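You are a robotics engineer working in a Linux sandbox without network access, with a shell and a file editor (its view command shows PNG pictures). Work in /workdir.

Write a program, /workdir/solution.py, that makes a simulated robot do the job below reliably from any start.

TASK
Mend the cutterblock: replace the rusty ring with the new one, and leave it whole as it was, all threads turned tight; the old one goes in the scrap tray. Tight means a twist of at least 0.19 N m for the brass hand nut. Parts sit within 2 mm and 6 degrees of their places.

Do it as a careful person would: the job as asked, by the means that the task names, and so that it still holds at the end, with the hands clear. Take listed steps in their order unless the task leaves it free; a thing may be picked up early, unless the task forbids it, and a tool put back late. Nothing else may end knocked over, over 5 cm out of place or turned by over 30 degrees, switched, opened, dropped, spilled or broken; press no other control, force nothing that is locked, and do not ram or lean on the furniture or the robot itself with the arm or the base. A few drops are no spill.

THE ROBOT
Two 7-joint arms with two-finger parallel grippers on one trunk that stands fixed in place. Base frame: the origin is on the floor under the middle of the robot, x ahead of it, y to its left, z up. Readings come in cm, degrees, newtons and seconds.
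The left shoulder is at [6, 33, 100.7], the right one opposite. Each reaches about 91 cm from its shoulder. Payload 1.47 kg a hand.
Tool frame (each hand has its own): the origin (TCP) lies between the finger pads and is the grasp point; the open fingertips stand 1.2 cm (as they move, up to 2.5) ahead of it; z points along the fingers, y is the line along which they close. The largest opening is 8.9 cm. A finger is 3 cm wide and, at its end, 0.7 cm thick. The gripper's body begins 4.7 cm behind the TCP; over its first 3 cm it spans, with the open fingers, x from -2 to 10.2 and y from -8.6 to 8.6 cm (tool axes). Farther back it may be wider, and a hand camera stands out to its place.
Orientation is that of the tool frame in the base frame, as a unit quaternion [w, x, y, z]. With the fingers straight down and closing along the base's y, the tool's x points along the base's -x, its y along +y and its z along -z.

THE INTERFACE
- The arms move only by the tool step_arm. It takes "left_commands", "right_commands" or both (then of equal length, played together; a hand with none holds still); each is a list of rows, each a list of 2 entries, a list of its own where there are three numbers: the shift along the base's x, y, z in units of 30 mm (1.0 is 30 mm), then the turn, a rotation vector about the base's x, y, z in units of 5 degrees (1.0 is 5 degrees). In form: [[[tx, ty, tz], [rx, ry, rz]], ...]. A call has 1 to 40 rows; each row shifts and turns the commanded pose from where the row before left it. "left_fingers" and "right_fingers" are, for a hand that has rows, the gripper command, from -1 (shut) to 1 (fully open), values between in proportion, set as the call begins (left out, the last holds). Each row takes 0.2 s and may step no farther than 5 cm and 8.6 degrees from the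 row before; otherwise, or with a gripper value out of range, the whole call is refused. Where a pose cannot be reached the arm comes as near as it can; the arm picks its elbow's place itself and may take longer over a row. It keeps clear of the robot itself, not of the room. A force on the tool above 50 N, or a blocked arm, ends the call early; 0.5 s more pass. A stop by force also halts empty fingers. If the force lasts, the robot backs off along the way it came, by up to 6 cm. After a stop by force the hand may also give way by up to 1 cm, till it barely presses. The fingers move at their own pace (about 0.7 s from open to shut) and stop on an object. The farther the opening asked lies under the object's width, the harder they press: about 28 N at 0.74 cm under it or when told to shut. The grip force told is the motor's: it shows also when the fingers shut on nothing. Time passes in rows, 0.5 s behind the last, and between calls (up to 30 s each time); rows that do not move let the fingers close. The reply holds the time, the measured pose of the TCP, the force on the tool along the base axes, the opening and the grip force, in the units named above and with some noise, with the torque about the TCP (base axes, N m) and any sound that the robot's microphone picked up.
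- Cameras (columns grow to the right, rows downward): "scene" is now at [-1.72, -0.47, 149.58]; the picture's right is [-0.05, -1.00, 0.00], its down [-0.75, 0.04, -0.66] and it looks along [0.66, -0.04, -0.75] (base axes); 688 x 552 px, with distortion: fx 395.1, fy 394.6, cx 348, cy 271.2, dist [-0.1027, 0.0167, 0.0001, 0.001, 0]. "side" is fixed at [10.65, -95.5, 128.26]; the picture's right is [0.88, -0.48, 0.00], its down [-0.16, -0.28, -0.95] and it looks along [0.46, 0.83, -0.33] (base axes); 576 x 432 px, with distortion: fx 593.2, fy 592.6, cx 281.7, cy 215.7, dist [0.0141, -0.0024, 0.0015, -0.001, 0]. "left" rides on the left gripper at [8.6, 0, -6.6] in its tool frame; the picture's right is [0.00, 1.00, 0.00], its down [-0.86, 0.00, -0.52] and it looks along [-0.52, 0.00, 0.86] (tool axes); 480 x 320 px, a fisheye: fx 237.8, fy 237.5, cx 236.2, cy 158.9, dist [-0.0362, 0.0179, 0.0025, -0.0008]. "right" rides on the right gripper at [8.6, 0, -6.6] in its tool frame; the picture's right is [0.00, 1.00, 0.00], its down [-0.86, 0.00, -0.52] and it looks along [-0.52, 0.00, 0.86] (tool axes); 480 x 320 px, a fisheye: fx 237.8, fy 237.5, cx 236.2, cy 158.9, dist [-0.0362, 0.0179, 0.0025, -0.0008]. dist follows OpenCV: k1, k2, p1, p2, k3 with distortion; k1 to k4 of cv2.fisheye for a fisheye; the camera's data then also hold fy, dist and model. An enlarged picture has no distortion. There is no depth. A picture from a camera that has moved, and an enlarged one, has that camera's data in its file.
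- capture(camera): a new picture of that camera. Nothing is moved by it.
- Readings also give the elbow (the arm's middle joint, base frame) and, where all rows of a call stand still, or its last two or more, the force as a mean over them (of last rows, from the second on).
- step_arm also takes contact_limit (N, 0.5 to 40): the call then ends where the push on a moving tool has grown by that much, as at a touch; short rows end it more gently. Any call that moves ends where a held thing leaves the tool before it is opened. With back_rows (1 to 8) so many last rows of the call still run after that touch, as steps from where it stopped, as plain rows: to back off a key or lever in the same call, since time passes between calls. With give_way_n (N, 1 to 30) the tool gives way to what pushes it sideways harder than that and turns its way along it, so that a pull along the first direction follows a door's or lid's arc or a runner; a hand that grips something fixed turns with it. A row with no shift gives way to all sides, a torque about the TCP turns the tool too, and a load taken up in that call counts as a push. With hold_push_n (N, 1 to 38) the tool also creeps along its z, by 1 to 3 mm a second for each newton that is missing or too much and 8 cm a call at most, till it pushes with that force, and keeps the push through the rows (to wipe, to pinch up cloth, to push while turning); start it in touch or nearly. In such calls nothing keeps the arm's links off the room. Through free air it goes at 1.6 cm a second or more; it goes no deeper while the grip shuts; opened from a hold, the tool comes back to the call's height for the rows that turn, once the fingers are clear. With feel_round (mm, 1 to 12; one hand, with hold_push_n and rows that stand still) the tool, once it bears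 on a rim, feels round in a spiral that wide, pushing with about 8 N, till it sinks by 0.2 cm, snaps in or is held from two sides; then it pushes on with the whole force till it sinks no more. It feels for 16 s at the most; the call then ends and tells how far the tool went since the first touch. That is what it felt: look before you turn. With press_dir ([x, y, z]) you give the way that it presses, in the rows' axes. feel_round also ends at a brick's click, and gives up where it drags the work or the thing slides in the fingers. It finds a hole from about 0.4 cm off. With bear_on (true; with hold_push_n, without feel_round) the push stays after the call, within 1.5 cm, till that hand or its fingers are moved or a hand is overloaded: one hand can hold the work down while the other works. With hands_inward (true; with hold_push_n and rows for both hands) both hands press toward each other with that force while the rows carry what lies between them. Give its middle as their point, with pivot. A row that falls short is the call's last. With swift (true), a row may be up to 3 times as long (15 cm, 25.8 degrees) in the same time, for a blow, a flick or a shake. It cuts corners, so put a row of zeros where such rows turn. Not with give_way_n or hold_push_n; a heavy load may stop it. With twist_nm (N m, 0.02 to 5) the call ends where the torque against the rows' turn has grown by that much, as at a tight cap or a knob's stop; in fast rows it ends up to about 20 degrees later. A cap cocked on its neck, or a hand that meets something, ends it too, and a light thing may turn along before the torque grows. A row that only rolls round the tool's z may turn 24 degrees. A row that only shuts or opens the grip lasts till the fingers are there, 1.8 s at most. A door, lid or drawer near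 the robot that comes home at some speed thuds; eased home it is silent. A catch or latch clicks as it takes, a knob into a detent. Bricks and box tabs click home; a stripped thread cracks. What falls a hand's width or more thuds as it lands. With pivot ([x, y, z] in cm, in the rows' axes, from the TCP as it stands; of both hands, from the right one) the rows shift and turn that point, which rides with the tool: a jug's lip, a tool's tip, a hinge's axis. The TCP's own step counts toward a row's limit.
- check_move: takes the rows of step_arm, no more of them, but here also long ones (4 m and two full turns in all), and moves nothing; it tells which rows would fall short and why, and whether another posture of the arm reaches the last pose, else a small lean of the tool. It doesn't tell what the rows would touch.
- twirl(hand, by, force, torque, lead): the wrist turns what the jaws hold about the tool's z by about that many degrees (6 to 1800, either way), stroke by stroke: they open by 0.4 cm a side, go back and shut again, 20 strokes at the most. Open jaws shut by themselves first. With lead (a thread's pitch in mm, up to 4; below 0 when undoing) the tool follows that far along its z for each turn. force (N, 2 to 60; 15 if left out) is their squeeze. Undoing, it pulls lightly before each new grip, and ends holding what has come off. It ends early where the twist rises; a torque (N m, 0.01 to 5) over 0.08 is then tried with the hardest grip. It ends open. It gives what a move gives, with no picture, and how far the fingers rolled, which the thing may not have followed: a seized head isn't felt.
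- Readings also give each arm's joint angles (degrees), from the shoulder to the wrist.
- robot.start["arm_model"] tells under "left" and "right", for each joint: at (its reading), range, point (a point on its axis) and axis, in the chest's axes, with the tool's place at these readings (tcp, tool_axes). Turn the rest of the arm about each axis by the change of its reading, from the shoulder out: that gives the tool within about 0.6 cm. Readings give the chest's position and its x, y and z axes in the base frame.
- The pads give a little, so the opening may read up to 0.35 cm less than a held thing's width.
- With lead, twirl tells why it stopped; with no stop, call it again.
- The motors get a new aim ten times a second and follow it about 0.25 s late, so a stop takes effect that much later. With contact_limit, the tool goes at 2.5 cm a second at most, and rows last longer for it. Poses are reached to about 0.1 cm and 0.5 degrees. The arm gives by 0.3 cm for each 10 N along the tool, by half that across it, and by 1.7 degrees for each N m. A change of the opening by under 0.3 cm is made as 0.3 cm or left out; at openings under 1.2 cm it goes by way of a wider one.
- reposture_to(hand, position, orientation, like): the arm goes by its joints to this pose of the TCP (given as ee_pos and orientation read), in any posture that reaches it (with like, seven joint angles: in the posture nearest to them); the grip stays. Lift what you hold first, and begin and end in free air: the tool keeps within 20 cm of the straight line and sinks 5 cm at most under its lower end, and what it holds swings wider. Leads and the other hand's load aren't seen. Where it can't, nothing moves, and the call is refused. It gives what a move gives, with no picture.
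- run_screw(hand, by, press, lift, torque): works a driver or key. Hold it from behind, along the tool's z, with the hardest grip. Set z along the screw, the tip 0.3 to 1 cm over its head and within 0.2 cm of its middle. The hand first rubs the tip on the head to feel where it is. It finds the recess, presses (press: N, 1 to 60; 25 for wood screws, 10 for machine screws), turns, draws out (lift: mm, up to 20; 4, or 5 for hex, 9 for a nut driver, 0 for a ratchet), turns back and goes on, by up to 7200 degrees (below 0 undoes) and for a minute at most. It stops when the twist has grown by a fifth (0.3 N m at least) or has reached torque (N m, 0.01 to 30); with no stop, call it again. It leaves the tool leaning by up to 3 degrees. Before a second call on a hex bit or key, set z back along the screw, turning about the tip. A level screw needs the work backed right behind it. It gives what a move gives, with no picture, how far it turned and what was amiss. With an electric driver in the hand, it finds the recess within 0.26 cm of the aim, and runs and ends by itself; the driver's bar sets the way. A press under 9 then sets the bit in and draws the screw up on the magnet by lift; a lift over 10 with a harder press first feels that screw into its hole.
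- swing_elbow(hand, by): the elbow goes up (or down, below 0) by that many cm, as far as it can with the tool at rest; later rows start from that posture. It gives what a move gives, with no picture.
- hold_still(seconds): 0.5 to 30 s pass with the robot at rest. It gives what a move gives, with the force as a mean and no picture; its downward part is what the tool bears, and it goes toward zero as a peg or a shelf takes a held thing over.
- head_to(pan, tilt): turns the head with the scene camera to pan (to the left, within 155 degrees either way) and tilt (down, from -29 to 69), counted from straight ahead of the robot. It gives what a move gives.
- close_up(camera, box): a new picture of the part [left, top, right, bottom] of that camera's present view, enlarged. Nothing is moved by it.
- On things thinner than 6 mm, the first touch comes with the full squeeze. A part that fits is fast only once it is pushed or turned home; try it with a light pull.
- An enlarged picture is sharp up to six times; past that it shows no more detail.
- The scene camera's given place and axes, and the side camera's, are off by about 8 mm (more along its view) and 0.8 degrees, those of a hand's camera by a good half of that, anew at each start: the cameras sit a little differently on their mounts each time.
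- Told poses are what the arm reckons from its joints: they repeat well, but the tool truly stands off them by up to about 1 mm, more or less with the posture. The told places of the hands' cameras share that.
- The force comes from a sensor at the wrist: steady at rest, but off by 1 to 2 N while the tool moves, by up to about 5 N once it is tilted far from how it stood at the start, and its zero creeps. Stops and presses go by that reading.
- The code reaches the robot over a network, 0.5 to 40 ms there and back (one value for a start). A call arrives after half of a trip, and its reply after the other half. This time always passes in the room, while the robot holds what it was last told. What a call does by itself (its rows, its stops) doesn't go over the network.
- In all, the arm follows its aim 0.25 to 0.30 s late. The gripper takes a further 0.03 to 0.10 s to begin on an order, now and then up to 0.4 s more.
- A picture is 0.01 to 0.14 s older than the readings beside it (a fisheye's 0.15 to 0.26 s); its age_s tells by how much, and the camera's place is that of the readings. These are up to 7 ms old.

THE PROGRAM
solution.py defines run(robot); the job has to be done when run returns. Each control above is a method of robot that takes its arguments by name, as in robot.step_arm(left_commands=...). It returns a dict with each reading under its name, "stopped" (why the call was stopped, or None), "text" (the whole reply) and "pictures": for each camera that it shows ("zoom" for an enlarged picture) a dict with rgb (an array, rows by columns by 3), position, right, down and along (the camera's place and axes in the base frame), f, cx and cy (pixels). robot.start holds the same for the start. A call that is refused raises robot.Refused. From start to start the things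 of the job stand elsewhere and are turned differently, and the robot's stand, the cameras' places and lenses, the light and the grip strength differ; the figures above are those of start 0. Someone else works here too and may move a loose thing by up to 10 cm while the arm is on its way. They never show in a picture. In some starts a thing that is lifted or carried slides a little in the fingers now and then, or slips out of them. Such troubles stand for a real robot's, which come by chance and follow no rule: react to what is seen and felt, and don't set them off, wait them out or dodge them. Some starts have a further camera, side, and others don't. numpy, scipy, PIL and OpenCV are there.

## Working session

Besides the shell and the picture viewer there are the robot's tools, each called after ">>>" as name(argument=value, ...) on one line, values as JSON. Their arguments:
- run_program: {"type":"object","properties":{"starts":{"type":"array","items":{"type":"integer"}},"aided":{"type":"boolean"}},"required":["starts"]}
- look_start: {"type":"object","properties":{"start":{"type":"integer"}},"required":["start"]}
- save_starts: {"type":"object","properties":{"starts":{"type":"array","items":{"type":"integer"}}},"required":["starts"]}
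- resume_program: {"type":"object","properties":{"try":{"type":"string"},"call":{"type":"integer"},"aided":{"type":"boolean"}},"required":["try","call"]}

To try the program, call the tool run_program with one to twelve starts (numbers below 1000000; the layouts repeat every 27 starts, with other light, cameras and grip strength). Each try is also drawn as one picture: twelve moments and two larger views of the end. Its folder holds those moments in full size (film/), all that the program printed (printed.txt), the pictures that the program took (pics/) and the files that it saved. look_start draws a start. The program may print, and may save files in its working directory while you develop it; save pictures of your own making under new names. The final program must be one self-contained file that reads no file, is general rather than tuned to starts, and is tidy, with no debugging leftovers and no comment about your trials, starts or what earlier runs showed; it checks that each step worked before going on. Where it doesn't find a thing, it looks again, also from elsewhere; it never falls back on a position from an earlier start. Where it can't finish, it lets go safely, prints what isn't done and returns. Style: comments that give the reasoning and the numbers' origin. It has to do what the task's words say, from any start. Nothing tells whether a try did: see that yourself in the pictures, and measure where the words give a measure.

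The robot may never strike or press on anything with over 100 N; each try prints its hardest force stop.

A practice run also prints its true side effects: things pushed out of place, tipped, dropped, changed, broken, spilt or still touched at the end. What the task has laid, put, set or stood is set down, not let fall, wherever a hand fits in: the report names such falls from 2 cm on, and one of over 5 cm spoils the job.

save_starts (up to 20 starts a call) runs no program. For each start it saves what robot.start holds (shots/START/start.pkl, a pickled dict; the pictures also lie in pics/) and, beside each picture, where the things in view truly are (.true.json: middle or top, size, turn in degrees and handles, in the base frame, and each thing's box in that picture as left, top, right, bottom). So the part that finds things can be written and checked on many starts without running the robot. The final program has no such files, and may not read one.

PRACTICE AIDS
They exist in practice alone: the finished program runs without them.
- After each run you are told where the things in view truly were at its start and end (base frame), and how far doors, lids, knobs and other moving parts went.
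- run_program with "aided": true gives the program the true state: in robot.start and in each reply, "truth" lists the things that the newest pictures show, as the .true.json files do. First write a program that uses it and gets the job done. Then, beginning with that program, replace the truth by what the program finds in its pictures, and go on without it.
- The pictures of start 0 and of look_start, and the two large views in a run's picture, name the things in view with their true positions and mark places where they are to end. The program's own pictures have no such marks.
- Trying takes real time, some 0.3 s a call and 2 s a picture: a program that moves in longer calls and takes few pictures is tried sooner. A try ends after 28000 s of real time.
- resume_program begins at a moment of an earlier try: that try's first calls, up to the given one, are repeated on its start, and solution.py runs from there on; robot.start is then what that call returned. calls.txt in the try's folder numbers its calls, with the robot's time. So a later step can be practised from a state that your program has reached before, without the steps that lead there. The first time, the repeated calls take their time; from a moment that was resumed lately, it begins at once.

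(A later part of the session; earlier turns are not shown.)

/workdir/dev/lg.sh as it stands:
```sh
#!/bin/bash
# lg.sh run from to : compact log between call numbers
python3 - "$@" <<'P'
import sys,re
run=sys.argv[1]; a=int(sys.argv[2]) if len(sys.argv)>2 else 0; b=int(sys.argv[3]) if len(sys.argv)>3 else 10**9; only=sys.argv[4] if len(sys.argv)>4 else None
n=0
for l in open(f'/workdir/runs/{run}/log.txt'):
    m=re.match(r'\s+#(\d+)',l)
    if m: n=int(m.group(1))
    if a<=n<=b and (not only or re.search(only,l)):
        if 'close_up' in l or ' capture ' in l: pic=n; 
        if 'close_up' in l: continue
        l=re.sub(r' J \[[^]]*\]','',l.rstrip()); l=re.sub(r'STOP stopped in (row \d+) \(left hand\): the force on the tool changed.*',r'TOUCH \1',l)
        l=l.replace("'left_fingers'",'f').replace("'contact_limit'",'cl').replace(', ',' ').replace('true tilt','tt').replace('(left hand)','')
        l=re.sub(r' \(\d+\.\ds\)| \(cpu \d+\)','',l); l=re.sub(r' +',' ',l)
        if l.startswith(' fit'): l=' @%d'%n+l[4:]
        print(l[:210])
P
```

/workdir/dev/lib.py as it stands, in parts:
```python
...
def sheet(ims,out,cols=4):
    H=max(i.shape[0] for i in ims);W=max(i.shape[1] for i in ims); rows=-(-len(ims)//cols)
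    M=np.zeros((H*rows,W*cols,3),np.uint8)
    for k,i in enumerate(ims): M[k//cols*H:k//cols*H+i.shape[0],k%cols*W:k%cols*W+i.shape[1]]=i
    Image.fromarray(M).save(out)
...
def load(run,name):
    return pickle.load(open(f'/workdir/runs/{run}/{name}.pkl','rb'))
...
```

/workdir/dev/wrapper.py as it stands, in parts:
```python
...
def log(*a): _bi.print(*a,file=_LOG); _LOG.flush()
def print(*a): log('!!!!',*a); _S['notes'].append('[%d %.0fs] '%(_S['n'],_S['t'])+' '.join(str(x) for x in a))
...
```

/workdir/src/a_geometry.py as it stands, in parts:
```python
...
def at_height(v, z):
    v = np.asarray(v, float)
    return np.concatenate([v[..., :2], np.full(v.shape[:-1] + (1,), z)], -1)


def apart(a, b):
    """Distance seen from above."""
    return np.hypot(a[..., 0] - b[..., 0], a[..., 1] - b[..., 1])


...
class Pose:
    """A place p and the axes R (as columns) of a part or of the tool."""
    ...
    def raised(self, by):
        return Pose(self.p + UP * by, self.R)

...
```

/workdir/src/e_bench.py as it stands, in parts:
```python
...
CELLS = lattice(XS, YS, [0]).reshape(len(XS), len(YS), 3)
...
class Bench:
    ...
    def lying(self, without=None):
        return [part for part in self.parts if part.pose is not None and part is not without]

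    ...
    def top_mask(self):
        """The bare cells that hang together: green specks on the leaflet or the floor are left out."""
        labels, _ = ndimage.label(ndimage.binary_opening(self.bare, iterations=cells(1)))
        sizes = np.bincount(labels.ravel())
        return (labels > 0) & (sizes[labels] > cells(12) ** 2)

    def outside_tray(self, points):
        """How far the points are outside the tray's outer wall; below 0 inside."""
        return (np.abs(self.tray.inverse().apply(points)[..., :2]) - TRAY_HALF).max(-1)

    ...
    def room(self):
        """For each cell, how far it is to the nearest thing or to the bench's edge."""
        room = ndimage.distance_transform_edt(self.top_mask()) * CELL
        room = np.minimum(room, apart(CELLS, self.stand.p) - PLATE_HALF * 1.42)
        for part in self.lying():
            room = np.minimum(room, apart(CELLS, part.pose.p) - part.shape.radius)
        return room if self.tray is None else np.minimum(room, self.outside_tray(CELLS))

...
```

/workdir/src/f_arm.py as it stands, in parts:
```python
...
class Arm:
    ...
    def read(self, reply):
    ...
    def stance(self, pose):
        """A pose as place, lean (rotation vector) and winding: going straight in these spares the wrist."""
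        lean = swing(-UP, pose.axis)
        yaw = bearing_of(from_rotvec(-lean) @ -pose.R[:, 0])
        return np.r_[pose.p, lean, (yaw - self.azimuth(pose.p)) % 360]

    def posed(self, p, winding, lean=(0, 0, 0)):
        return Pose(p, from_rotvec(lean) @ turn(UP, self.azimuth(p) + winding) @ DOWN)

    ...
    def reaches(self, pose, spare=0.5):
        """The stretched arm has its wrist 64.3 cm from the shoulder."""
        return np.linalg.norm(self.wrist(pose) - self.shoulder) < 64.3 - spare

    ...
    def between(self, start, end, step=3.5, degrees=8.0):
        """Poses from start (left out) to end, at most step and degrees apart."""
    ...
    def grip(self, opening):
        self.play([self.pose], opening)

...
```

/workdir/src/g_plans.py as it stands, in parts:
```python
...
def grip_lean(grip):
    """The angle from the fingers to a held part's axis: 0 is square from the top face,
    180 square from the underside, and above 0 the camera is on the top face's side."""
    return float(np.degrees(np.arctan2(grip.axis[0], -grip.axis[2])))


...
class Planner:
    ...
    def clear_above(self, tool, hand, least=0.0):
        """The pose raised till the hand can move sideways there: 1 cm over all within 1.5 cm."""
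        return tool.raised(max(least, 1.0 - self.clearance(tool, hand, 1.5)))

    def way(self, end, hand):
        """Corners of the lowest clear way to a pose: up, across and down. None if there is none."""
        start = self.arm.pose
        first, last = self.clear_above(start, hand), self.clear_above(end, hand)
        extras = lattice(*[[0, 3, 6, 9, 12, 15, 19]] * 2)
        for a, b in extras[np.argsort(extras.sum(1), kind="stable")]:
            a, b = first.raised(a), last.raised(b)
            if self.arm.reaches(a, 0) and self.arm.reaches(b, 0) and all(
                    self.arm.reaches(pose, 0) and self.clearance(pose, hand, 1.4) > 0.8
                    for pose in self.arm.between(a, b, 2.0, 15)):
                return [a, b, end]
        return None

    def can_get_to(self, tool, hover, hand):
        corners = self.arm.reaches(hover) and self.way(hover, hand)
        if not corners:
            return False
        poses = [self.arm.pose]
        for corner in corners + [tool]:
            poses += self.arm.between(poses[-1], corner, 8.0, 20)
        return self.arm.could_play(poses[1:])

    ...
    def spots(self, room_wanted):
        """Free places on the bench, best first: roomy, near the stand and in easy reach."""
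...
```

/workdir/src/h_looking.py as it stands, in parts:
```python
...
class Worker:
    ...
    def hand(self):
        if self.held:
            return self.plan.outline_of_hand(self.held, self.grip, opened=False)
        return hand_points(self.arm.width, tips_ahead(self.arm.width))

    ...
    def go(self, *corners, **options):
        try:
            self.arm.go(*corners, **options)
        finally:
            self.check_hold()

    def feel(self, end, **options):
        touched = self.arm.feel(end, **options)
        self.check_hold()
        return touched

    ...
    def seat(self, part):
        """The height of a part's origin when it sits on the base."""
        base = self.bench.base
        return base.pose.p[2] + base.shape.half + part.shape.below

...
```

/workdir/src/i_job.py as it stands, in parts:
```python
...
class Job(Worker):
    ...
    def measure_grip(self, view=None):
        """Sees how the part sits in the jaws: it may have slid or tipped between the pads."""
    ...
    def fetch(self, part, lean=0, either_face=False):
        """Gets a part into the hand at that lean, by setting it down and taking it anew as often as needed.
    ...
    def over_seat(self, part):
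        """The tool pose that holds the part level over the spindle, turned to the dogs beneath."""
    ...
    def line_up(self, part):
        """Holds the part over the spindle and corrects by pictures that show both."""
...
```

```bash
cd /workdir && dev/lg.sh 019_start2 205 285
```

```text
 @206 inspect ring q 0.74 [69.68 12. 82.48] yaw 30.3 tilt 0.5 | err [ 0.07 0. -0.02] yaw 0.3 tt 0 ring
== state 206
PUT_ON ring
PICK ring 0 False
 #208 312s 15 {f: 0.6} [67.62 42.47 79.9] F [0.3 -0.3 -0.1] T [0.05 0.04 0.0] w 7.13
 @210 inspect ring q 0.81 [67.58 42.58 74.7 ] yaw 73.8 tilt 0.3 | err [ 0.08 0.08 -0. ] yaw -0.2 tt 0 ring
 #212 315s 2 [67.61 42.62 79.93] F [0.4 -0.5 0.0] T [0.08 0.06 0.0] w 7.13
 #213 318s 9 {cl: 6} [67.58 42.61 76.42] F [0.4 -0.2 -0.3] T [0.03 0.06 0.0] w 7.13
 #214 319s 1 {f: -1.0} [67.57 42.61 76.4] F [0.1 -0.4 0.0] T [0.0 0.06 0.01] w 5.8
 #215 321s 4 {cl: 12} [67.54 42.64 78.36] F [0.6 -0.2 -2.3] T [0.04 0.08 0.0] w 5.8
LINE_UP ring
 #216 324s 15 [69.63 12.03 91.88] F [0.5 -0.2 -2.2] T [0.03 0.08 0.01] w 5.8
 @218 measure_grip ring q 0.73 [69.68 12.12 90.23] yaw 50.4 tilt 0.4 | err [0.08 0.02 0.03] yaw -0.6 tt 0 ring
 @218 measure_base ring q 0.74 [69.65 12.04 82.49] yaw 30.6 tilt 0.0 | err [ 0.05 0.04 -0.01] yaw 0.6 tt 0 ring
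 #219 327s 2 [69.68 11.94 91.86] F [0.4 -0.3 -2.1] T [0.05 0.05 0.0] w 5.8
 #220 335s 33 {cl: 7} [69.59 11.98 85.64] F [0.1 -0.5 -2.0] T [0.09 0.06 0.0] w 5.8 TOUCH row 33
 #221 336s 1 {f: 0.6} [69.64 11.95 85.61] F [0.6 -0.5 0.0] T [0.08 0.08 0.0] w 7.13
 #222 337s 2 [69.67 12.01 89.16] F [0.2 0.0 0.1] T [0.01 0.03 0.0] w 7.13
 @224 inspect ring q 0.75 [69.65 12.04 83.89] yaw 50.7 tilt 0.5 | err [ 0.15 0.04 -0.01] yaw 0.7 tt 0 ring
== state 224
PUT_ON collar
PICK collar 0 False
 #226 342s 14 {f: 0.42} [57.58 36.55 80.11] F [0.6 -0.3 0.0] T [0.04 0.09 0.0] w 6.33
 @228 inspect collar q 0.95 [57.58 36.63 74.57] yaw 69.7 tilt 0.3 | err [ 0.08 0.03 -0.03] yaw 0.7 tt 0 top collar
 #230 345s 2 [57.57 36.64 80.0] F [0.7 -0.2 0.2] T [0.04 0.11 0.0] w 6.33
 #231 347s 9 {cl: 6} [57.6 36.61 76.63] F [0.6 -0.1 0.0] T [0.03 0.08 0.0] w 6.33
 #232 349s 1 {f: -1.0} [57.58 36.6 76.63] F [0.5 -0.1 0.2] T [0.02 0.09 0.02] w 4.99
 #233 350s 4 {cl: 12} [57.55 36.63 78.57] F [0.4 -0.2 -1.4] T [0.03 0.06 0.0] w 4.99
LINE_UP collar
 #234 354s 15 [69.62 12.03 92.19] F [0.2 -0.3 -1.5] T [0.06 0.03 0.0] w 4.97
 @236 measure_grip collar q 0.89 [69.66 12.11 90.07] yaw 51.0 tilt 0.4 | err [ 0.06 0.11 -0.03] yaw 5.0 tt 0 top collar
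 @236 measure_base ring q 0.76 [69.65 12.05 83.89] yaw 50.9 tilt 0.0 | err [ 0.15 0.05 -0.01] yaw 0.9 tt 0 ring
 #237 356s 2 [69.65 11.99 92.23] F [0.4 -0.2 -1.3] T [0.03 0.06 0.0] w 4.97
 #238 361s 26 {cl: 7} [69.69 11.93 89.6] F [-0.2 0.2 0.0] T [0.09 0.09 0.0] w 4.97 TOUCH row 18
 #239 362s 13 {cl: 7} [69.58 11.92 89.04] F [0.0 -0.1 0.3] T [0.0 0.05 0.0] w 4.97 TOUCH row 5
 #240 363s 10 {cl: 7} [69.58 11.92 89.03] F [-0.1 -0.2 0.3] T [0.02 0.03 0.0] w 4.97 TOUCH row 4
 #241 365s 10 {cl: 7} [69.58 11.93 89.03] F [-0.1 -0.2 0.4] T [0.01 0.03 0.0] w 4.97 TOUCH row 4
 #242 366s 10 {cl: 7} [69.58 11.93 89.02] F [0.0 -0.1 0.3] T [0.0 0.03 0.0] w 4.97 TOUCH row 4
!!!! Trying again: the collar stops short of its seat
BACK_OFF
 #243 368s 8 {cl: 12} [69.64 11.97 92.17] F [0.2 -0.5 -1.4] T [0.09 0.03 0.0] w 4.97
PUT_ON collar
LINE_UP collar
 #244 370s 6 [69.66 11.97 92.19] F [0.3 0.2 -1.5] T [-0.03 0.05 0.0] w 4.97
 @246 measure_grip collar q 0.91 [69.69 12.07 90.11] yaw 50.5 tilt 10.0 | err [0.09 0.07 0.01] yaw 6.5 tt 10 top collar
SET_DOWN (0 90 180)
!!!! Trying again: there is no place for the collar
BACK_OFF
 #247 372s 1 {cl: 12} [69.64 11.97 92.52] F [0.4 -0.3 -1.4] T [0.05 0.05 0.0] w 4.97
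PUT_ON collar
 @249 measure_grip collar q 0.92 [69.7 12.06 90.41] yaw 50.5 tilt 10.0 | err [0.1 0.06 0.01] yaw 6.5 tt 10 top collar
SET_DOWN (0 90 180)
 #251 378s 14 [57.14 36.51 82.67] F [0.2 0.0 -1.4] T [0.0 0.03 -0.01] w 4.97
 #253 capture left []
 @255 measure_grip collar q 0.92 [57.44 36.38 80.56] yaw 73.9 tilt 0.4 | err [ 0.04 0.08 -0.04] yaw 6.9 tt 0 top collar
 #256 384s 14 {cl: 5} [57.17 36.48 77.38] F [0.4 -0.1 -1.5] T [0.01 0.06 -0.01] w 4.97
 #257 386s 16 {cl: 5} [57.2 36.57 76.63] F [0.2 -0.3 0.0] T [0.07 0.03 -0.01] w 4.97 TOUCH row 10
 #258 387s 1 {f: 0.42} [57.11 36.56 76.65] F [0.2 0.1 0.2] T [0.0 0.03 -0.01] w 6.28
 #259 388s 2 [57.13 36.58 80.15] F [0.2 0.0 -0.1] T [0.01 0.03 -0.01] w 6.28
PICK collar 0 False
 #261 390s 7 {f: 0.42} [57.54 36.45 79.99] F [0.3 -0.2 0.0] T [0.03 0.05 0.0] w 6.28
 @263 inspect collar q 0.94 [57.53 36.44 74.57] yaw 73.4 tilt 0.3 | err [ 0.13 0.04 -0.03] yaw 6.4 tt 0 top collar
 #265 393s 2 [57.54 36.43 80.09] F [0.1 -0.2 -0.1] T [0.03 0.01 0.0] w 6.28
 #266 395s 9 {cl: 6} [57.51 36.4 76.57] F [0.4 -0.1 0.2] T [0.03 0.06 0.01] w 6.28
 #267 397s 1 {f: -1.0} [57.5 36.4 76.54] F [0.2 -0.1 0.1] T [0.03 0.05 0.01] w 4.97
 #268 398s 4 {cl: 12} [57.55 36.41 78.51] F [0.4 0.1 -1.4] T [-0.01 0.08 -0.01] w 4.97
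LINE_UP collar
 #269 402s 15 [69.61 12.1 92.04] F [0.1 0.2 -1.0] T [-0.02 0.03 0.0] w 4.97
 @271 measure_grip collar q 0.87 [69.62 12.21 90.05] yaw 50.8 tilt 0.4 | err [ 0.12 0.11 -0.05] yaw 6.8 tt 0 top collar
 @271 measure_base ring q 0.74 [69.67 12.04 83.89] yaw 50.9 tilt 0.0 | err [ 0.17 0.04 -0.01] yaw 0.9 tt 0 ring
 #272 405s 2 [69.59 11.93 92.12] F [-0.1 -0.1 -1.3] T [0.02 0.0 0.0] w 4.97
 #273 409s 27 {cl: 7} [69.63 11.88 89.4] F [-0.8 -0.2 -0.5] T [0.04 0.08 0.01] w 4.92 TOUCH row 18
 #274 410s 13 {cl: 7} [69.62 11.87 89.33] F [0.2 0.1 -1.1] T [-0.01 0.03 0.0] w 4.92 TOUCH row 5
 #275 412s 13 {cl: 7} [69.58 11.93 88.86] F [-0.4 -0.3 -0.2] T [-0.01 0.03 -0.01] w 4.92 TOUCH row 6
 #276 414s 10 {cl: 7} [69.58 11.93 88.86] F [-0.4 0.0 0.2] T [-0.03 0.02 -0.01] w 4.92 TOUCH row 4
 #277 415s 10 {cl: 7} [69.57 11.93 88.86] F [-0.5 -0.4 0.5] T [0.04 0.01 0.0] w 4.92 TOUCH row 4
!!!! Trying again: the collar stops short of its seat
BACK_OFF
 #278 417s 8 {cl: 12} [69.66 11.92 92.01] F [0.3 -0.1 -1.3] T [0.02 0.05 0.0] w 4.92
PUT_ON collar
LINE_UP collar
 #279 419s 6 [69.64 11.95 92.03] F [0.2 -0.1 -1.2] T [0.02 0.03 0.0] w 4.92
 @281 measure_grip collar q 0.90 [69.7 12.05 90.04] yaw 50.9 tilt 7.8 | err [ 0.1 0.05 -0.06] yaw 6.9 tt 8 top collar
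SET_DOWN (0 90 180)
!!!! Trying again: there is no place for the collar
BACK_OFF
 #282 422s 1 {cl: 12} [69.66 11.95 92.32] F [0.0 0.0 -1.6] T [0.01 0.01 0.0] w 4.92
PUT_ON collar
 @284 measure_grip collar q 0.91 [69.72 12.03 90.3 ] yaw 51.0 tilt 7.8 | err [0.12 0.03 0. ] yaw 7.0 tt 8 top collar
SET_DOWN (0 90 180)
!!!! Trying again: there is no place for the collar
BACK_OFF
 #285 424s 1 {cl: 12} [69.66 11.96 92.35] F [0.1 -0.2 -1.0] T [0.04 0.01 0.0] w 4.92
PUT_ON collar
```

```bash
cd /workdir && ls runs/019_start2 | grep -v state_; for r in runs/018_* runs/019_*; do echo == $r; awk '/^PUT_ON/{p=1} p && /fit (inspect|measure_grip) collar/ {print}' $r/log.txt | sed -E 's/.*fit ([a-z_]+) collar q ([0-9.]+).*\| err (\[[^]]*\]) yaw ([-0-9.]+).*/\1 \4/' | tr '\n' ';'; echo; done
```

```text
calls.txt
film
film.png
fits.pkl
log.txt
order.txt
pics
printed.txt
solution.py
== runs/018_start10
inspect 0.8;measure_grip 0.5;measure_grip 0.1;inspect 0.6;
== runs/018_start14

== runs/018_start16
inspect 1.2;measure_grip 1.1;inspect 1.1;
== runs/018_start20
inspect 0.4;measure_grip 0.7;inspect 0.7;
== runs/018_start25

== runs/018_start3
inspect 3.8;measure_grip 4.2;inspect 4.2;
== runs/019_start1
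inspect -0.0;measure_grip 0.7;inspect 0.6;
== runs/019_start11
inspect 0.2;measure_grip 0.7;inspect 0.6;
== runs/019_start12
inspect 1.1;measure_grip 1.2;inspect 1.9;
== runs/019_start14
inspect -0.4;measure_grip 0.5;inspect -0.0;
== runs/019_start2
inspect 0.7;measure_grip 5.0;measure_grip 6.5;measure_grip 6.5;measure_grip 6.9;inspect 6.4;measure_grip 6.8;measure_grip 6.9;measure_grip 7.0;measure_grip 7.0;measure_grip 7.0;measure_grip 7.0;
== runs/019_start25

== runs/019_start4
inspect 1.0;measure_grip 0.3;inspect 0.8;
== runs/019_start5
inspect 0.8;measure_grip 2.3;
== runs/019_start6
inspect 0.4;measure_grip 1.4;inspect 1.8;
== runs/019_start7
inspect -2.0;measure_grip -1.3;inspect -1.2;
== runs/019_start8
inspect 0.7;measure_grip 0.1;inspect 1.0;
== runs/019_start9
inspect -0.3;inspect -68.9;measure_grip -67.5;measure_grip -68.0;inspect -67.8;
```

```bash
cd /workdir && for r in runs/018_* runs/019_*; do echo == $r; python3 - $r <<'P'
import sys,re
L=open(sys.argv[1]+'/log.txt').read().split('\n'); out=[]; cur=None
for l in L:
    if l.startswith('LINE_UP'): cur=[l.split('(')[0][8:].strip()]; out.append(cur)
    elif cur is not None and ("'contact_limit': 7" in l or 'hold_push' in l):
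        m=re.search(r'\} \[([-0-9., ]+)\] F \[([-0-9., ]+)\]',l); cur.append(('R' if 'hold_push' in l else '')+m.group(1).split(',')[2].strip()+('' if 'STOP' in l else '~'))
print(' | '.join(' '.join(c) for c in out))
P
done
```

```text
== runs/018_start10
new ring 84.27~ 84.27~ | ring 85.68~ | collar 89.3 | collar 87.17~ | bearing 88.4~ | nut R91.05~
== runs/018_start14

== runs/018_start16
new ring 84.19~ | ring 85.75 | collar 87.16~ | bearing 88.32~ | nut R91.18~
== runs/018_start20
new ring 84.23~ | ring 85.61~ | collar 87.13~ | bearing 88.45~ | nut R91.09~
== runs/018_start25

== runs/018_start3
new ring 84.34~ | ring 85.64 | collar 87.52 R87.21~ 87.21~ | bearing 88.37~ | nut R91.13~
== runs/019_start1
new ring 84.2~ 84.2~ | ring 85.66 | collar 89.34 87.24 | bearing 89.47 88.43 | nut R91.05~
== runs/019_start11
new ring 84.14~ 84.14~ | ring 85.47~ | collar 86.99~ | bearing 89.29 88.37~ | nut R90.96~
== runs/019_start12
new ring 84.35~ | ring 85.68~ | collar 87.5 R87.24~ 87.24~ | bearing 88.43 | nut R91.11~
== runs/019_start14
new ring 84.22~ 84.21~ | ring 85.61 | collar 89.17 87.17~ | bearing 88.32~ | nut R91.0~
== runs/019_start2
new ring 89.42 84.41 | ring 85.64 | collar 89.6 89.04 89.03 89.03 89.02 | collar | collar 89.4 89.33 88.86 88.86 88.86 | collar
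== runs/019_start25
new ring | new ring | new ring | new ring | new ring | new ring | new ring | new ring
== runs/019_start4
new ring 84.28~ 84.27~ | ring 85.64 | collar 89.38 87.24~ | bearing 88.39~ | nut R91.08~
== runs/019_start5
new ring 89.31 84.3 | ring 89.3 89.28 89.27 89.3 89.29 | ring 85.58 | collar 87.35 R87.1~ 87.09~ | bearing 89.55 89.44 88.47 | nut R91.02~
== runs/019_start6
new ring 84.28~ 84.27~ | ring 85.85~ | collar 87.26~ | bearing 88.47~ | nut R91.23~
== runs/019_start7
new ring 84.53 | ring 85.7 | collar 87.47 | bearing 88.51~ | nut R91.05~
== runs/019_start8
new ring 84.2~ 84.2~ | ring 85.56 | collar 87.06~ | bearing 89.19 88.23~ | nut R90.96~
== runs/019_start9
new ring 84.24~ 84.24~ | ring 85.69~ | collar 88.08 R88.07~ R88.07~ R88.08~ R88.09~ R88.08~ R88.11~ R87.7 87.7~ | bearing 88.38~ | nut R91.13~
```

```bash
cd /workdir && dev/lg.sh 019_start5 210 275 | cut -c1-170; echo; dev/lg.sh 019_start9 312 365 | cut -c1-170
```

```text
 @210 inspect ring q 0.88 [55.6 42.02 74.69] yaw 75.5 tilt 0.3 | err [-0.1 0.12 -0.01] yaw 0.5 tt 0 ring
 #212 310s 2 [55.61 42.01 79.89] F [-0.6 -0.3 -0.4] T [0.05 -0.08 0.0] w 7.12
 #213 312s 9 {cl: 6} [55.63 42.1 76.36] F [-0.4 -0.4 -0.2] T [0.07 -0.07 0.0] w 7.12
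 #214 314s 1 {f: -1.0} [55.65 42.0 76.37] F [-0.3 0.1 0.0] T [0.02 -0.02 0.01] w 5.8
 #215 315s 4 {cl: 12} [55.68 42.08 78.39] F [-0.6 -0.2 -2.4] T [0.03 -0.07 0.0] w 5.8
LINE_UP ring
 #216 319s 15 [69.41 17.17 91.85] F [-0.7 -0.6 -2.7] T [0.09 -0.1 0.0] w 5.8
 @218 measure_grip ring q 0.87 [69.28 17.21 90.19] yaw 50.8 tilt 0.6 | err [-0.12 0.11 -0.01] yaw 0.8 tt 0 ring
 @218 measure_base ring q 0.79 [69.5 17.12 82.49] yaw -149.4 tilt 0.0 | err [ 0. 0.12 -0.01] yaw 0.6 tt 0 ring
 #219 322s 2 [69.71 17.07 91.83] F [-0.6 -0.1 -2.6] T [0.01 -0.09 -0.01] w 5.8
 #220 326s 33 {cl: 7} [69.68 17.06 89.3] F [-0.5 0.0 -2.2] T [0.0 -0.07 0.0] w 5.8 TOUCH row 17
 #221 327s 20 {cl: 7} [69.67 17.07 89.28] F [-0.8 0.0 -2.4] T [0.01 -0.1 0.0] w 5.8 TOUCH row 4
 #222 328s 20 {cl: 7} [69.67 17.07 89.27] F [-0.3 0.1 -2.2] T [-0.02 -0.04 0.0] w 5.8 TOUCH row 4
 #223 330s 20 {cl: 7} [69.68 17.06 89.3] F [-0.8 -0.3 -2.4] T [0.04 -0.11 0.0] w 5.8 TOUCH row 4
 #224 331s 20 {cl: 7} [69.68 17.07 89.29] F [-0.6 -0.1 -2.4] T [0.01 -0.08 -0.01] w 5.8 TOUCH row 4
!!!! Trying again: the ring stops short of its seat
BACK_OFF
 #225 333s 7 {cl: 12} [69.68 17.09 91.86] F [-0.3 0.0 -2.7] T [0.0 -0.05 -0.02] w 5.8
PUT_ON ring
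LINE_UP ring
 #226 335s 6 [69.67 17.08 91.82] F [-0.4 -0.2 -2.5] T [0.03 -0.06 -0.02] w 5.8
 @228 measure_grip ring q 0.88 [69.52 17.11 90.13] yaw 50.8 tilt 0.5 | err [-0.08 0.11 0.03] yaw 0.8 tt 1 ring
 @228 measure_base ring q 0.78 [69.5 17.12 82.49] yaw -149.3 tilt 0.0 | err [ 0. 0.12 -0.01] yaw 0.7 tt 0 ring
 #229 337s 2 [69.65 17.04 91.92] F [-0.3 -0.5 -2.8] T [0.09 -0.06 0.0] w 5.8
 #230 345s 34 {cl: 7} [69.59 17.05 85.58] F [-0.5 -0.4 -1.9] T [0.04 -0.07 0.01] w 5.8 TOUCH row 34
 #231 346s 1 {f: 0.6} [69.64 17.05 85.56] F [-0.8 -0.2 0.0] T [0.03 -0.11 0.0] w 7.16
 #232 347s 2 [69.66 17.06 89.1] F [-0.7 0.2 -0.3] T [-0.03 -0.09 0.0] w 7.16
 @234 inspect ring q 0.83 [69.48 17.12 83.89] yaw 50.4 tilt 0.2 | err [-0.02 0.12 -0.01] yaw 0.4 tt 0 ring
== state 234
PUT_ON collar
PICK collar 0 False
 #236 352s 15 {f: 0.42} [66.67 44.48 80.06] F [-0.6 -0.4 -0.2] T [0.06 -0.09 0.0] w 6.36
 @238 inspect collar q 0.94 [66.58 44.53 74.55] yaw 76.8 tilt 0.3 | err [-0.02 0.13 -0.05] yaw 0.8 tt 0 top collar
 #240 355s 2 [66.59 44.61 80.07] F [-0.4 -0.3 -0.1] T [0.05 -0.06 -0.01] w 6.36
 #241 357s 9 {cl: 6} [66.61 44.49 76.52] F [-0.3 -0.2 0.0] T [0.04 -0.04 0.0] w 6.36
 #242 359s 1 {f: -1.0} [66.61 44.46 76.5] F [-0.3 -0.3 0.2] T [0.04 -0.04 0.01] w 5.0
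 #243 360s 4 {cl: 12} [66.56 44.48 78.45] F [-0.8 0.0 -2.2] T [-0.01 -0.12 -0.01] w 5.0
LINE_UP collar
 #244 364s 15 [69.46 17.1 91.89] F [0.1 -0.1 -1.6] T [0.01 0.0 0.0] w 5.0
 @246 measure_grip collar q 0.95 [69.38 17.11 90.05] yaw 50.3 tilt 0.2 | err [-0.12 0.11 -0.05] yaw 2.3 tt 0 top collar
 @246 measure_base ring q 0.80 [69.49 17.14 83.89] yaw 50.9 tilt 0.0 | err [-0.01 0.14 -0.01] yaw 0.9 tt 0 ring
 #247 366s 2 [69.64 17.1 92.04] F [-0.4 -0.2 -1.4] T [0.03 -0.06 0.0] w 5.0
 #248 372s 26 {cl: 7} [69.57 17.06 87.35] F [-0.2 0.0 0.1] T [0.01 0.01 0.03] w 5.0 TOUCH row 26
 #249 373s 4 {'hold_push_n': 5 'twist_nm': 0.15} [69.58 17.1 87.1] F [-3.3 0.7 5.5] T [0.02 0.08 -0.14] w 5.0
 #250 374s 2 {cl: 7} [69.58 17.09 87.09] F [-6.1 1.0 9.4] T [0.09 0.1 -0.11] w 5.0
 #251 376s 1 {f: 0.42} [69.58 17.1 87.1] F [-0.4 -0.3 -0.4] T [0.04 -0.06 0.0] w 6.36
 #252 377s 2 [69.59 17.11 89.98] F [-0.3 -0.1 0.0] T [0.02 -0.06 0.0] w 6.36
!!!! Trying again: the arm fell short
BACK_OFF
 #253 378s 1 {f: 0.72} [69.59 17.09 89.88] F [-0.4 0.1 -0.3] T [-0.02 -0.06 0.0] w 7.64
 #254 379s 1 {cl: 12} [69.6 17.09 89.89] F [-0.4 -0.2 -0.2] T [0.03 -0.05 -0.01] w 7.64
PUT_ON collar
== state 254
PUT_ON bearing
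PICK bearing 0 False
 #256 382s 13 {f: 0.34} [55.5 27.02 80.1] F [0.0 -0.2 -0.2] T [0.02 0.0 0.0] w 5.96
 @258 inspect bearing q 0.98 [55.52 27.08 74.66] yaw 8.0 tilt 0.2 | err [-0.08 0.08 -0.04] yaw 0.0 tt 0 guide bearing
 #260 384s 2 [55.53 27.16 79.98] F [-0.3 0.1 -0.3] T [-0.02 -0.05 0.0] w 5.96
 #261 387s 9 {cl: 6} [55.54 26.99 76.67] F [-0.4 -0.3 -0.4] T [0.03 -0.04 0.0] w 5.96
 #262 388s 1 {f: -1.0} [55.54 26.99 76.68] F [-0.6 0.0 2.3] T [0.04 0.03 0.01] w 4.68
 #263 390s 4 {cl: 12} [55.51 27.03 78.59] F [-0.3 -0.1 -1.5] T [0.02 -0.03 -0.01] w 4.68
LINE_UP bearing
 #264 393s 14 [69.4 17.1 92.17] F [-0.3 0.0 -1.6] T [-0.01 -0.03 -0.01] w 4.68
 @266 measure_grip bearing q 0.95 [69.36 17.23 90.21] yaw 1.8 tilt 0.2 | err [-0.04 0.13 0.01] yaw -0.0 tt 0 guide bearing
 @266 measure_base collar q 0.77 [69.49 17.14 85.13] yaw 55.7 tilt 0.2 | err [-0.01 0.14 -0.07] yaw 2.7 tt 0 top collar
 #267 396s 2 [69.56 17.01 92.16] F [-0.5 0.1 -1.3] T [-0.03 -0.07 0.01] w 4.68
 #268 400s 21 {cl: 7} [69.53 17.01 89.55] F [-0.4 -0.1 -0.9] T [0.0 -0.01 -0.01] w 4.68 TOUCH row 18
 #269 401s 8 {cl: 7} [69.52 17.01 89.44] F [-0.6 -0.1 -1.2] T [0.0 -0.05 0.0] w 4.68 TOUCH row 4
 #270 403s 7 {cl: 7} [69.54 17.0 88.47] F [-1.5 0.2 -0.6] T [-0.01 -0.07 -0.01] w 4.68 TOUCH row 7
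 #271 404s 1 {f: 0.34} [69.54 17.0 88.48] F [-0.4 -0.2 -0.2] T [0.03 -0.06 0.01] w 5.96
 #272 405s 2 [69.6 17.01 92.02] F [-0.1 0.3 -0.6] T [-0.06 -0.01 0.0] w 5.96
 @274 inspect bearing q 0.94 [69.48 17.13 86.48] yaw 1.8 tilt 0.3 | err [-0.02 0.13 -0.02] yaw -0.0 tt 0 guide bearing
== state 274
START_THREAD nut
PICK nut 0 False

 #313 495s 14 {f: 0.42} [57.64 32.87 80.05] F [-0.2 -0.1 0.2] T [0.03 -0.03 0.01] w 6.34
 @315 inspect collar q 0.95 [57.62 32.99 74.54] yaw 69.7 tilt 0.2 | err [ 0.02 0.09 -0.06] yaw -0.3 tt 0 top collar
 #317 497s 2 [57.68 32.96 80.04] F [-0.3 -0.1 0.5] T [0.03 -0.04 0.02] w 6.34
 #318 500s 9 {cl: 6} [57.73 32.97 76.54] F [-0.3 -0.2 0.4] T [0.04 -0.04 0.01] w 6.34
 #319 501s 1 {f: -1.0} [57.72 32.97 76.55] F [-0.3 -0.1 0.3] T [0.04 -0.07 0.02] w 4.99
 #320 502s 4 {cl: 12} [57.7 32.95 78.59] F [-0.1 -0.2 0.4] T [0.04 -0.02 0.0] w 1.63 STOP stopped in row 4 : the held thing left the tool; the commanded pose is now the m
!!!! Trying again: the collar slipped out of the fingers
BACK_OFF
 #321 504s 1 {f: 0.24} [57.69 32.97 78.54] F [-0.2 -0.1 0.3] T [0.03 -0.04 0.01] w 5.5
 #322 504s 1 {cl: 12} [57.69 32.97 78.54] F [-0.1 -0.2 0.2] T [0.03 -0.02 0.01] w 5.5
PUT_ON collar
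FIND collar
 #323 508s 13 {f: 1.0} [57.71 32.43 101.13] F [-0.3 -0.1 0.3] T [0.02 -0.05 0.01] w 8.9
 #325 capture left []
 @327 examine collar q 0.92 [57.6 33.11 74.56] yaw -0.0 tilt 0.5 | err [-0.1 0.21 -0.04] yaw -69.0 tt 0 top collar
PICK collar 0 False
 #329 514s 12 {f: 0.42} [57.52 33.2 80.03] F [-0.3 -0.1 0.5] T [0.02 -0.05 0.01] w 6.27
 @331 inspect collar q 0.93 [57.65 33.07 74.54] yaw 0.1 tilt 0.3 | err [-0.05 0.17 -0.06] yaw -68.9 tt 0 top collar
 #333 517s 2 [57.69 32.98 80.02] F [-0.4 -0.1 0.5] T [0.02 -0.07 0.01] w 6.27
 #334 519s 9 {cl: 6} [57.67 33.06 76.64] F [-0.3 -0.2 0.3] T [0.03 -0.05 0.01] w 6.27
 #335 521s 1 {f: -1.0} [57.67 33.1 76.64] F [-0.7 -0.3 0.5] T [0.04 -0.02 0.0] w 4.93
 #336 522s 4 {cl: 12} [57.66 33.11 78.59] F [-0.1 -0.1 -1.3] T [0.03 -0.03 0.01] w 4.93
LINE_UP collar
 #337 526s 15 [69.37 7.16 92.24] F [-0.1 -0.4 -1.0] T [0.07 -0.03 0.01] w 4.86
 @339 measure_grip collar q 0.88 [69.49 7.12 89.7 ] yaw 49.5 tilt 0.5 | err [-0.01 0.12 -0.1 ] yaw -67.5 tt 0 top collar
 @339 measure_base ring q 0.74 [69.48 7.07 83.9 ] yaw 49.7 tilt 0.0 | err [-0.02 0.07 -0. ] yaw -0.3 tt 0 ring
 #340 528s 2 [69.37 7.03 92.64] F [-0.3 0.0 -1.2] T [0.01 -0.05 0.01] w 4.86
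 @342 measure_grip collar q 0.88 [69.53 7.05 90.09] yaw 50.0 tilt 0.3 | err [ 0.03 0.15 -0.01] yaw -68.0 tt 1 top collar
 @342 measure_base ring q 0.74 [69.47 7.1 83.9 ] yaw 49.8 tilt 0.0 | err [-0.03 0.1 -0. ] yaw -0.2 tt 0 ring
 #343 531s 2 [69.25 7.13 92.67] F [-0.4 -0.1 -1.1] T [0.01 -0.07 0.0] w 4.86
 #344 537s 27 {cl: 7} [69.36 7.16 88.08] F [-0.1 -0.2 0.6] T [0.02 -0.04 0.02] w 4.86 TOUCH row 27
 #345 539s 4 {'hold_push_n': 5 'twist_nm': 0.15} [69.35 7.08 88.07] F [-0.5 0.7 3.4] T [0.01 -0.03 -0.01] w 4.86
 #346 541s 7 {'hold_push_n': 5 'twist_nm': 0.15} [69.36 7.12 88.07] F [1.0 0.1 3.4] T [-0.07 -0.04 0.04] w 4.86
 #347 549s 40 {'hold_push_n': 5 'twist_nm': 0.15} [69.32 7.04 88.08] F [0.8 -2.1 2.7] T [-0.02 -0.08 -0.01] w 4.86
 #348 555s 27 {'hold_push_n': 5 'twist_nm': 0.15} [69.37 6.92 88.09] F [0.7 -3.7 3.4] T [-0.03 -0.1 0.0] w 4.86
 #349 564s 40 {'hold_push_n': 5 'twist_nm': 0.15} [69.3 7.11 88.08] F [0.0 -1.4 3.5] T [0.05 -0.08 0.03] w 4.86
 #350 572s 40 {'hold_push_n': 5 'twist_nm': 0.15} [69.38 7.26 88.11] F [1.4 1.2 3.2] T [0.16 -0.12 0.04] w 4.86
 #351 580s 40 {'hold_push_n': 5 'twist_nm': 0.15} [69.54 7.25 87.7] F [1.8 -0.1 1.7] T [0.05 -0.04 0.02] w 4.86 STOP stopped in row 34 : the torque grew by the amount ask
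 #352 580s 2 {cl: 7} [69.54 7.25 87.7] F [0.4 0.4 4.1] T [0.06 0.03 0.02] w 4.86
 #353 582s 1 {f: 0.42} [69.54 7.25 87.69] F [-0.2 0.2 0.2] T [-0.03 -0.04 0.01] w 6.27
 #354 583s 2 [69.55 7.23 90.97] F [-0.2 0.0 0.2] T [0.01 -0.03 0.01] w 6.27
 @356 inspect collar q 0.85 [69.5 7.16 85.12] yaw -22.8 tilt 0.3 | err [ 0. 0.16 -0.08] yaw -67.8 tt 0 top collar
== state 356
PUT_ON bearing
PICK bearing 0 False
 #358 588s 13 {f: 0.34} [68.07 28.44 80.19] F [-0.3 -0.1 0.3] T [0.02 -0.05 0.01] w 5.95
 @360 inspect bearing q 0.94 [68.11 28.53 74.69] yaw 16.0 tilt 0.2 | err [ 0.01 0.13 -0.01] yaw -0.0 tt 0 guide bearing
 #362 591s 2 [68.19 28.57 80.1] F [-0.3 0.0 0.3] T [0.01 -0.05 0.01] w 5.95
 #363 593s 9 {cl: 6} [68.04 28.38 76.55] F [-0.2 -0.1 0.4] T [0.01 -0.04 0.01] w 5.95
 #364 595s 1 {f: -1.0} [68.06 28.39 76.59] F [-0.3 -0.1 0.4] T [0.01 -0.06 0.01] w 4.64
 #365 596s 4 {cl: 12} [68.01 28.4 78.53] F [-0.3 -0.2 -0.7] T [0.03 -0.05 0.01] w 4.64
LINE_UP bearing
```

```bash
cd /workdir && cat dev/lib.py dev/build.py dev/e_scrap.py; ls runs/019_start25 runs/019_start2 | grep state_ | tr '\n' ' '
```

```text
import glob,pickle
for _f in sorted(glob.glob('/workdir/src/[a-z]_*.py')): exec(compile(open(_f).read(),_f,'exec'),globals())
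from PIL import Image
def draw(view,items,scale=1,gain=1.3):
    im=np.clip(view.rgb*gain,0,255).astype(np.uint8); im=cv2.resize(im,None,fx=scale,fy=scale,interpolation=cv2.INTER_CUBIC)
    for it in items:
        shape,pose=it[:2]; bl=it[2] if len(it)>2 else ()
        uv,n,w=(a[0] for a in outline(view,shape,pose.p[None],pose.R[None],bl))
        for p,ww in zip(uv,w):
            if ww>0: cv2.circle(im,(int(((p[0]+.5)*scale-.5)*16),int(((p[1]+.5)*scale-.5)*16)),16,(0,255,255),-1,cv2.LINE_AA,4)
    return im
def sheet(ims,out,cols=4):
    H=max(i.shape[0] for i in ims);W=max(i.shape[1] for i in ims); rows=-(-len(ims)//cols)
    M=np.zeros((H*rows,W*cols,3),np.uint8)
    for k,i in enumerate(ims): M[k//cols*H:k//cols*H+i.shape[0],k%cols*W:k%cols*W+i.shape[1]]=i
    Image.fromarray(M).save(out)
def text(im,t,y=14):
    cv2.putText(im,t,(3,y),cv2.FONT_HERSHEY_SIMPLEX,0.45,(255,255,0),1,cv2.LINE_AA); return im
def load(run,name):
    return pickle.load(open(f'/workdir/runs/{run}/{name}.pkl','rb'))
np.set_printoptions(precision=2,suppress=True,linewidth=200)
"""build.py [final] | [experiment.py [run call]]"""
import glob,sys,base64
s=''.join(open(f).read()+('' if i==-1 else '\n') for i,f in enumerate(sorted(glob.glob('/workdir/src/[a-z]_*.py'))))
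import re
s=re.sub(r'\n{4,}','\n\n\n',s).rstrip()+'\n'
s=re.sub(r'\n+# -------','\n\n\n# -------',s)
a=sys.argv[1:]
if a!=['final']:
    s+=open('/workdir/dev/wrapper.py').read()
    if a: s+='\n'+open(a[0]).read()
    if len(a)>1: s+='\nSTATE_CALL=%d\nSTATE=%r\n'%(int(a[2]),base64.b64encode(open('/workdir/runs/%s/state_%03d.bin'%(a[1],int(a[2])),'rb').read()))
open('/workdir/solution.py','w').write(s); compile(s,'solution.py','exec'); print(len(s.splitlines()),'lines')
def experiment(job):
    rusty,=job.args
    L={p.name:p for p in job.bench.parts}
    job.persist(job.scrap,rusty)
    for n in ('new ring','ring','collar','bearing'): job.persist(job.put_on,L[n])
    job.persist(job.start_thread,L['nut']); job.persist(job.tighten,L['nut']); job.travel(job.rest_pose())
state_000.bin state_029.bin state_087.bin state_097.bin state_116.bin state_135.bin state_138.bin state_157.bin state_160.bin state_184.bin state_206.bin state_224.bin state_294.bin state_000.bin state_029.bin state_087.bin state_097.bin state_116.bin state_135.bin state_138.bin state_157.bin state_160.bin state_184.bin state_201.bin 
```

```bash
cd /workdir && cat > dev/state.py <<'P'
exec(open('/workdir/dev/lib.py').read())
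import zlib,io
def state(run,n):
    class U(pickle.Unpickler):
        def persistent_load(s,i): return None if i=='robot' else globals()[i]
    return U(io.BytesIO(zlib.decompress(open(f'/workdir/runs/{run}/state_{n:03d}.bin','rb').read()))).load()
def bmap(job,out='/tmp/a.png'):
    b=job.bench; im=np.zeros(b.bare.shape+(3,),np.uint8); im[b.bare]=(0,110,0); im[b.top_mask()]=(0,170,0); im[b.to_tall==0]=(200,0,0)
    im[b.room()>6]+=np.uint8([0,40,120])
    for p in b.lying(): im[apart(CELLS,p.pose.p)<p.shape.radius]=(200,200,200)
    im[apart(CELLS,b.stand.p)<1]=(255,255,0)
    if b.tray is not None: im[np.abs(b.outside_tray(CELLS))<.4]=(255,120,120)
    for s in job.plan.spots(9): im[apart(CELLS,s)<.8]=(255,0,255)
    im=cv2.resize(im[::-1,::-1],None,fx=3,fy=3,interpolation=0)
    if out: Image.fromarray(im).save(out)
    return im
P
python3 - <<'P'
exec(open('/workdir/dev/state.py').read())
j=state('019_start25',201); j0=state('019_start25',160); j1=state('019_start25',29)
sheet([bmap(j1,None),bmap(j0,None),bmap(j,None)],'/tmp/a.png',2)
print(j.arm.pose.p,j.arm.winding); e=j.over_seat(j.held); print(e.p,j.arm.stance(e),j.arm.reaches(e,0))
h=j.hand(); print(j.plan.clear_above(j.arm.pose,h).p,j.plan.clear_above(e,h).p)
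P
```

```text
[70.7   6.5  78.34] 157.22528157041725
[74.45 21.97 91.85] [ 74.45  21.97  91.85   0.04   0.16  -0.   198.74] True
[70.7   6.5  78.34] [74.45 21.97 91.85]
```

View /tmp/a.png

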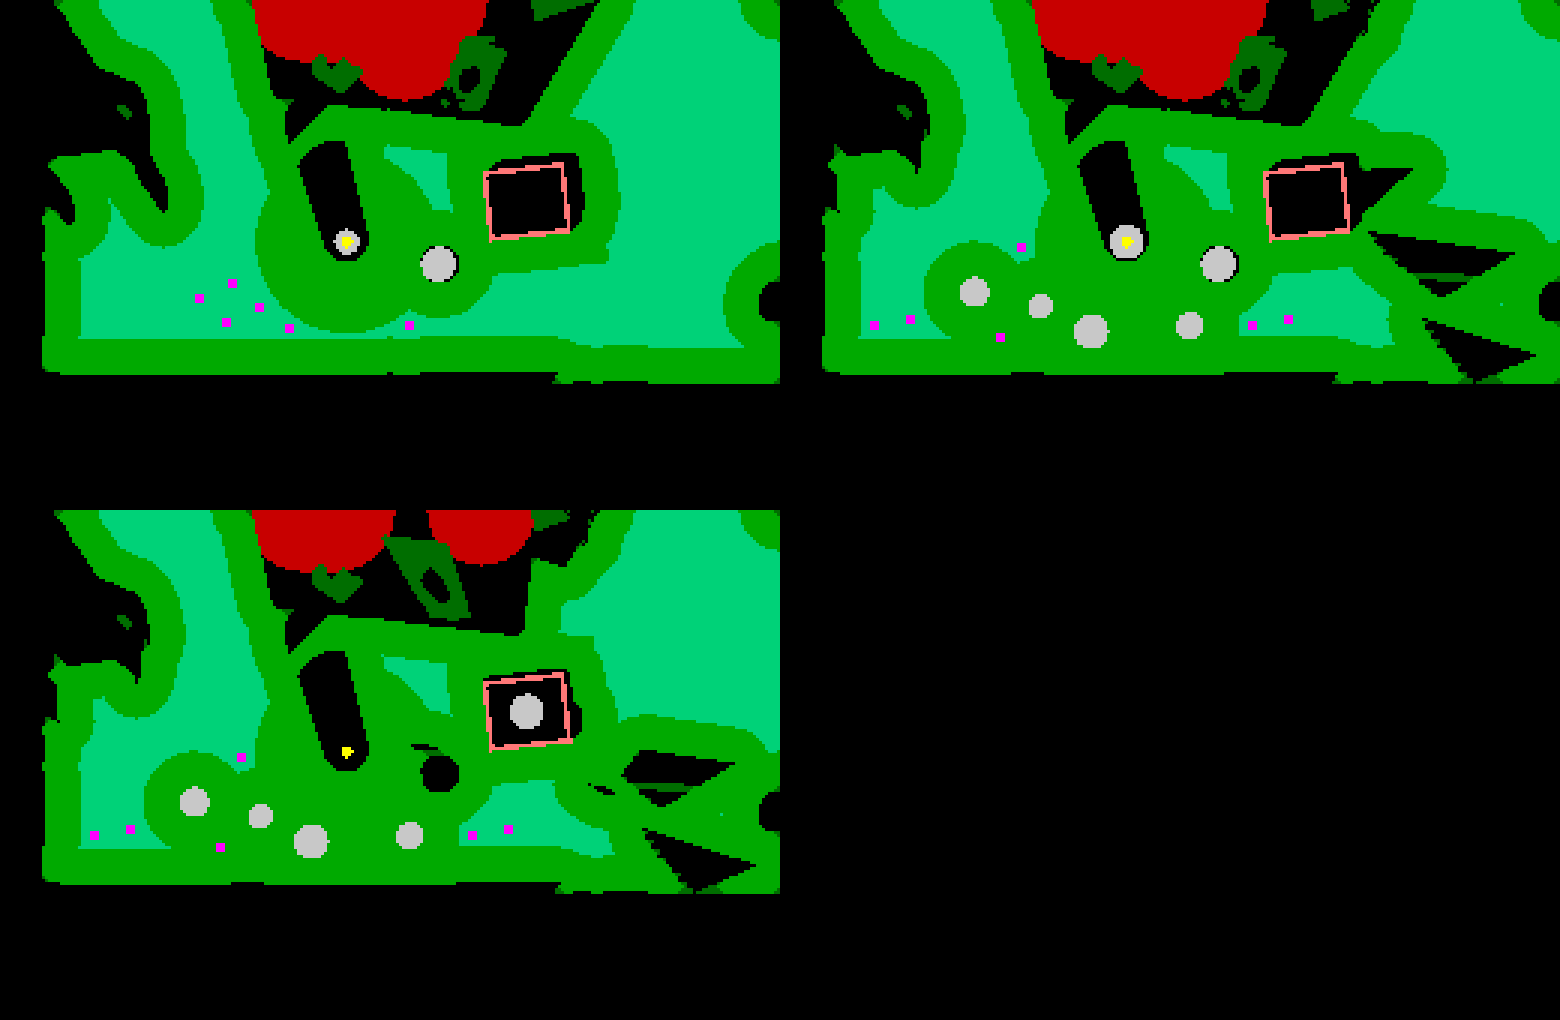

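```bash
cd /workdir && python3 - <<'P'
s=open('src/g_plans.py').read()
a=s.index('    def way(self'); b=s.index('    def can_get_to')
s=s[:a]+'''    def way(self, end, hand):
        """Corners of the lowest clear way to a pose, like a string drawn taut over all things; None if out of reach."""
        start = self.arm.pose
        poses = [self.clear_above(pose, hand) for pose in [start] + self.arm.between(start, end, 0.6)]
        corners = poses[:1]
        while len(poses) > 1:
            slopes = np.array([(pose.p[2] - poses[0].p[2]) / n for n, pose in enumerate(poses[1:], 1)])
            poses = poses[1 + np.flatnonzero(slopes > slopes.max() - 0.003)[-1]:]
            corners.append(poses[0])
        return corners + [end] if all(self.arm.reaches(corner, 0) for corner in corners) else None

'''+s[b:]
open('src/g_plans.py','w').write(s)
P
python3 - <<'P'
exec(open('/workdir/dev/state.py').read())
import time
j=state('019_start25',201); h=j.hand()
for e in (j.over_seat(j.held), j.arm.posed(np.array([60,50,80.]),100), j.arm.posed(np.array([72,40,80.]),300)):
    t=time.time(); w=j.plan.way(e,h); print(time.time()-t); print(w and [(c.p,round(j.arm.stance(c)[6])) for c in w])
P
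grep -B1 -E "^PUT_ON (collar|ring|bearing)" runs/019_start1/log.txt runs/019_start5/log.txt | grep state
```

```text
0.026667356491088867
[(array([70.7 ,  6.5 , 78.34]), 157), (array([73.06, 16.22, 91.58]), 183), (array([73.27, 17.11, 91.75]), 186), (array([74.45, 21.97, 91.85]), 199), (array([74.45, 21.97, 91.85]), 199)]
0.05439138412475586
[(array([70.7 ,  6.5 , 78.34]), 157), (array([67.99, 17.52, 84.98]), 143), (array([66.71, 22.74, 84.98]), 136), (array([64.71, 30.86, 83.92]), 125), (array([60., 50., 80.]), 100), (array([60., 50., 80.]), 100)]
0.03869938850402832
[(array([70.7 ,  6.5 , 78.34]), 157), (array([71.14, 17.87, 91.74]), 206), (array([71.47, 26.24, 91.75]), 241), (array([71.49, 26.84, 91.59]), 244), (array([72., 40., 80.]), 300), (array([72., 40., 80.]), 300)]
runs/019_start1/log.txt-== state 207
runs/019_start1/log.txt-== state 234
runs/019_start1/log.txt-== state 253
runs/019_start5/log.txt-== state 206
runs/019_start5/log.txt-== state 234
runs/019_start5/log.txt-== state 254
```

```bash
cd /workdir && cat > dev/e_ins.py <<'P'
def experiment(job):
    part,=job.args; arm=job.arm
    job.fetch(part); tool=job.line_up(part)
    height = tool.p[2] + job.seat(part) - (tool @ job.grip).p[2]
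    sh = tool.p[2]+ (job.bench.z+13.0+part.shape.below) - (tool @ job.grip).p[2]
    for push,wide,d in [(3,3,(0.14,0)),(3,3,(0,0.14)),(3,3,(-0.14,0)),(5,3,(0,-0.14)),(3,3,(0.1,0.1)),(8,3,(-0.1,0.1))]:
        p=tool.p+tool.R@np.array([d[0],d[1],0])
        log('---- push',push,'offset',d,'target',tool.p,'aim',p,'shoulder',sh)
        job.go(Pose(p,tool.R))
        job.feel(Pose(at_height(p,sh+0.3),tool.R),step=0.3)
        t=job.feel(Pose(at_height(p,sh-0.5),tool.R),step=0.08,limit=4)
        if t:
            r=job.robot.step_arm(left_commands=[[[0,0,0],[0,0,0]]]*2,hold_push_n=push,feel_round=wide); arm.read(r); log(r['text'][:600])
        job.feel(arm.pose.raised(tool.p[2]-arm.pose.p[2]),step=0.4,limit=12)
        job.measure_grip(); log('grip',job.grip.p,grip_lean(job.grip))
        tool=job.over_seat(part)
P
python3 dev/build.py dev/e_ins.py 019_start1 234
```

```text
1920 lines
```

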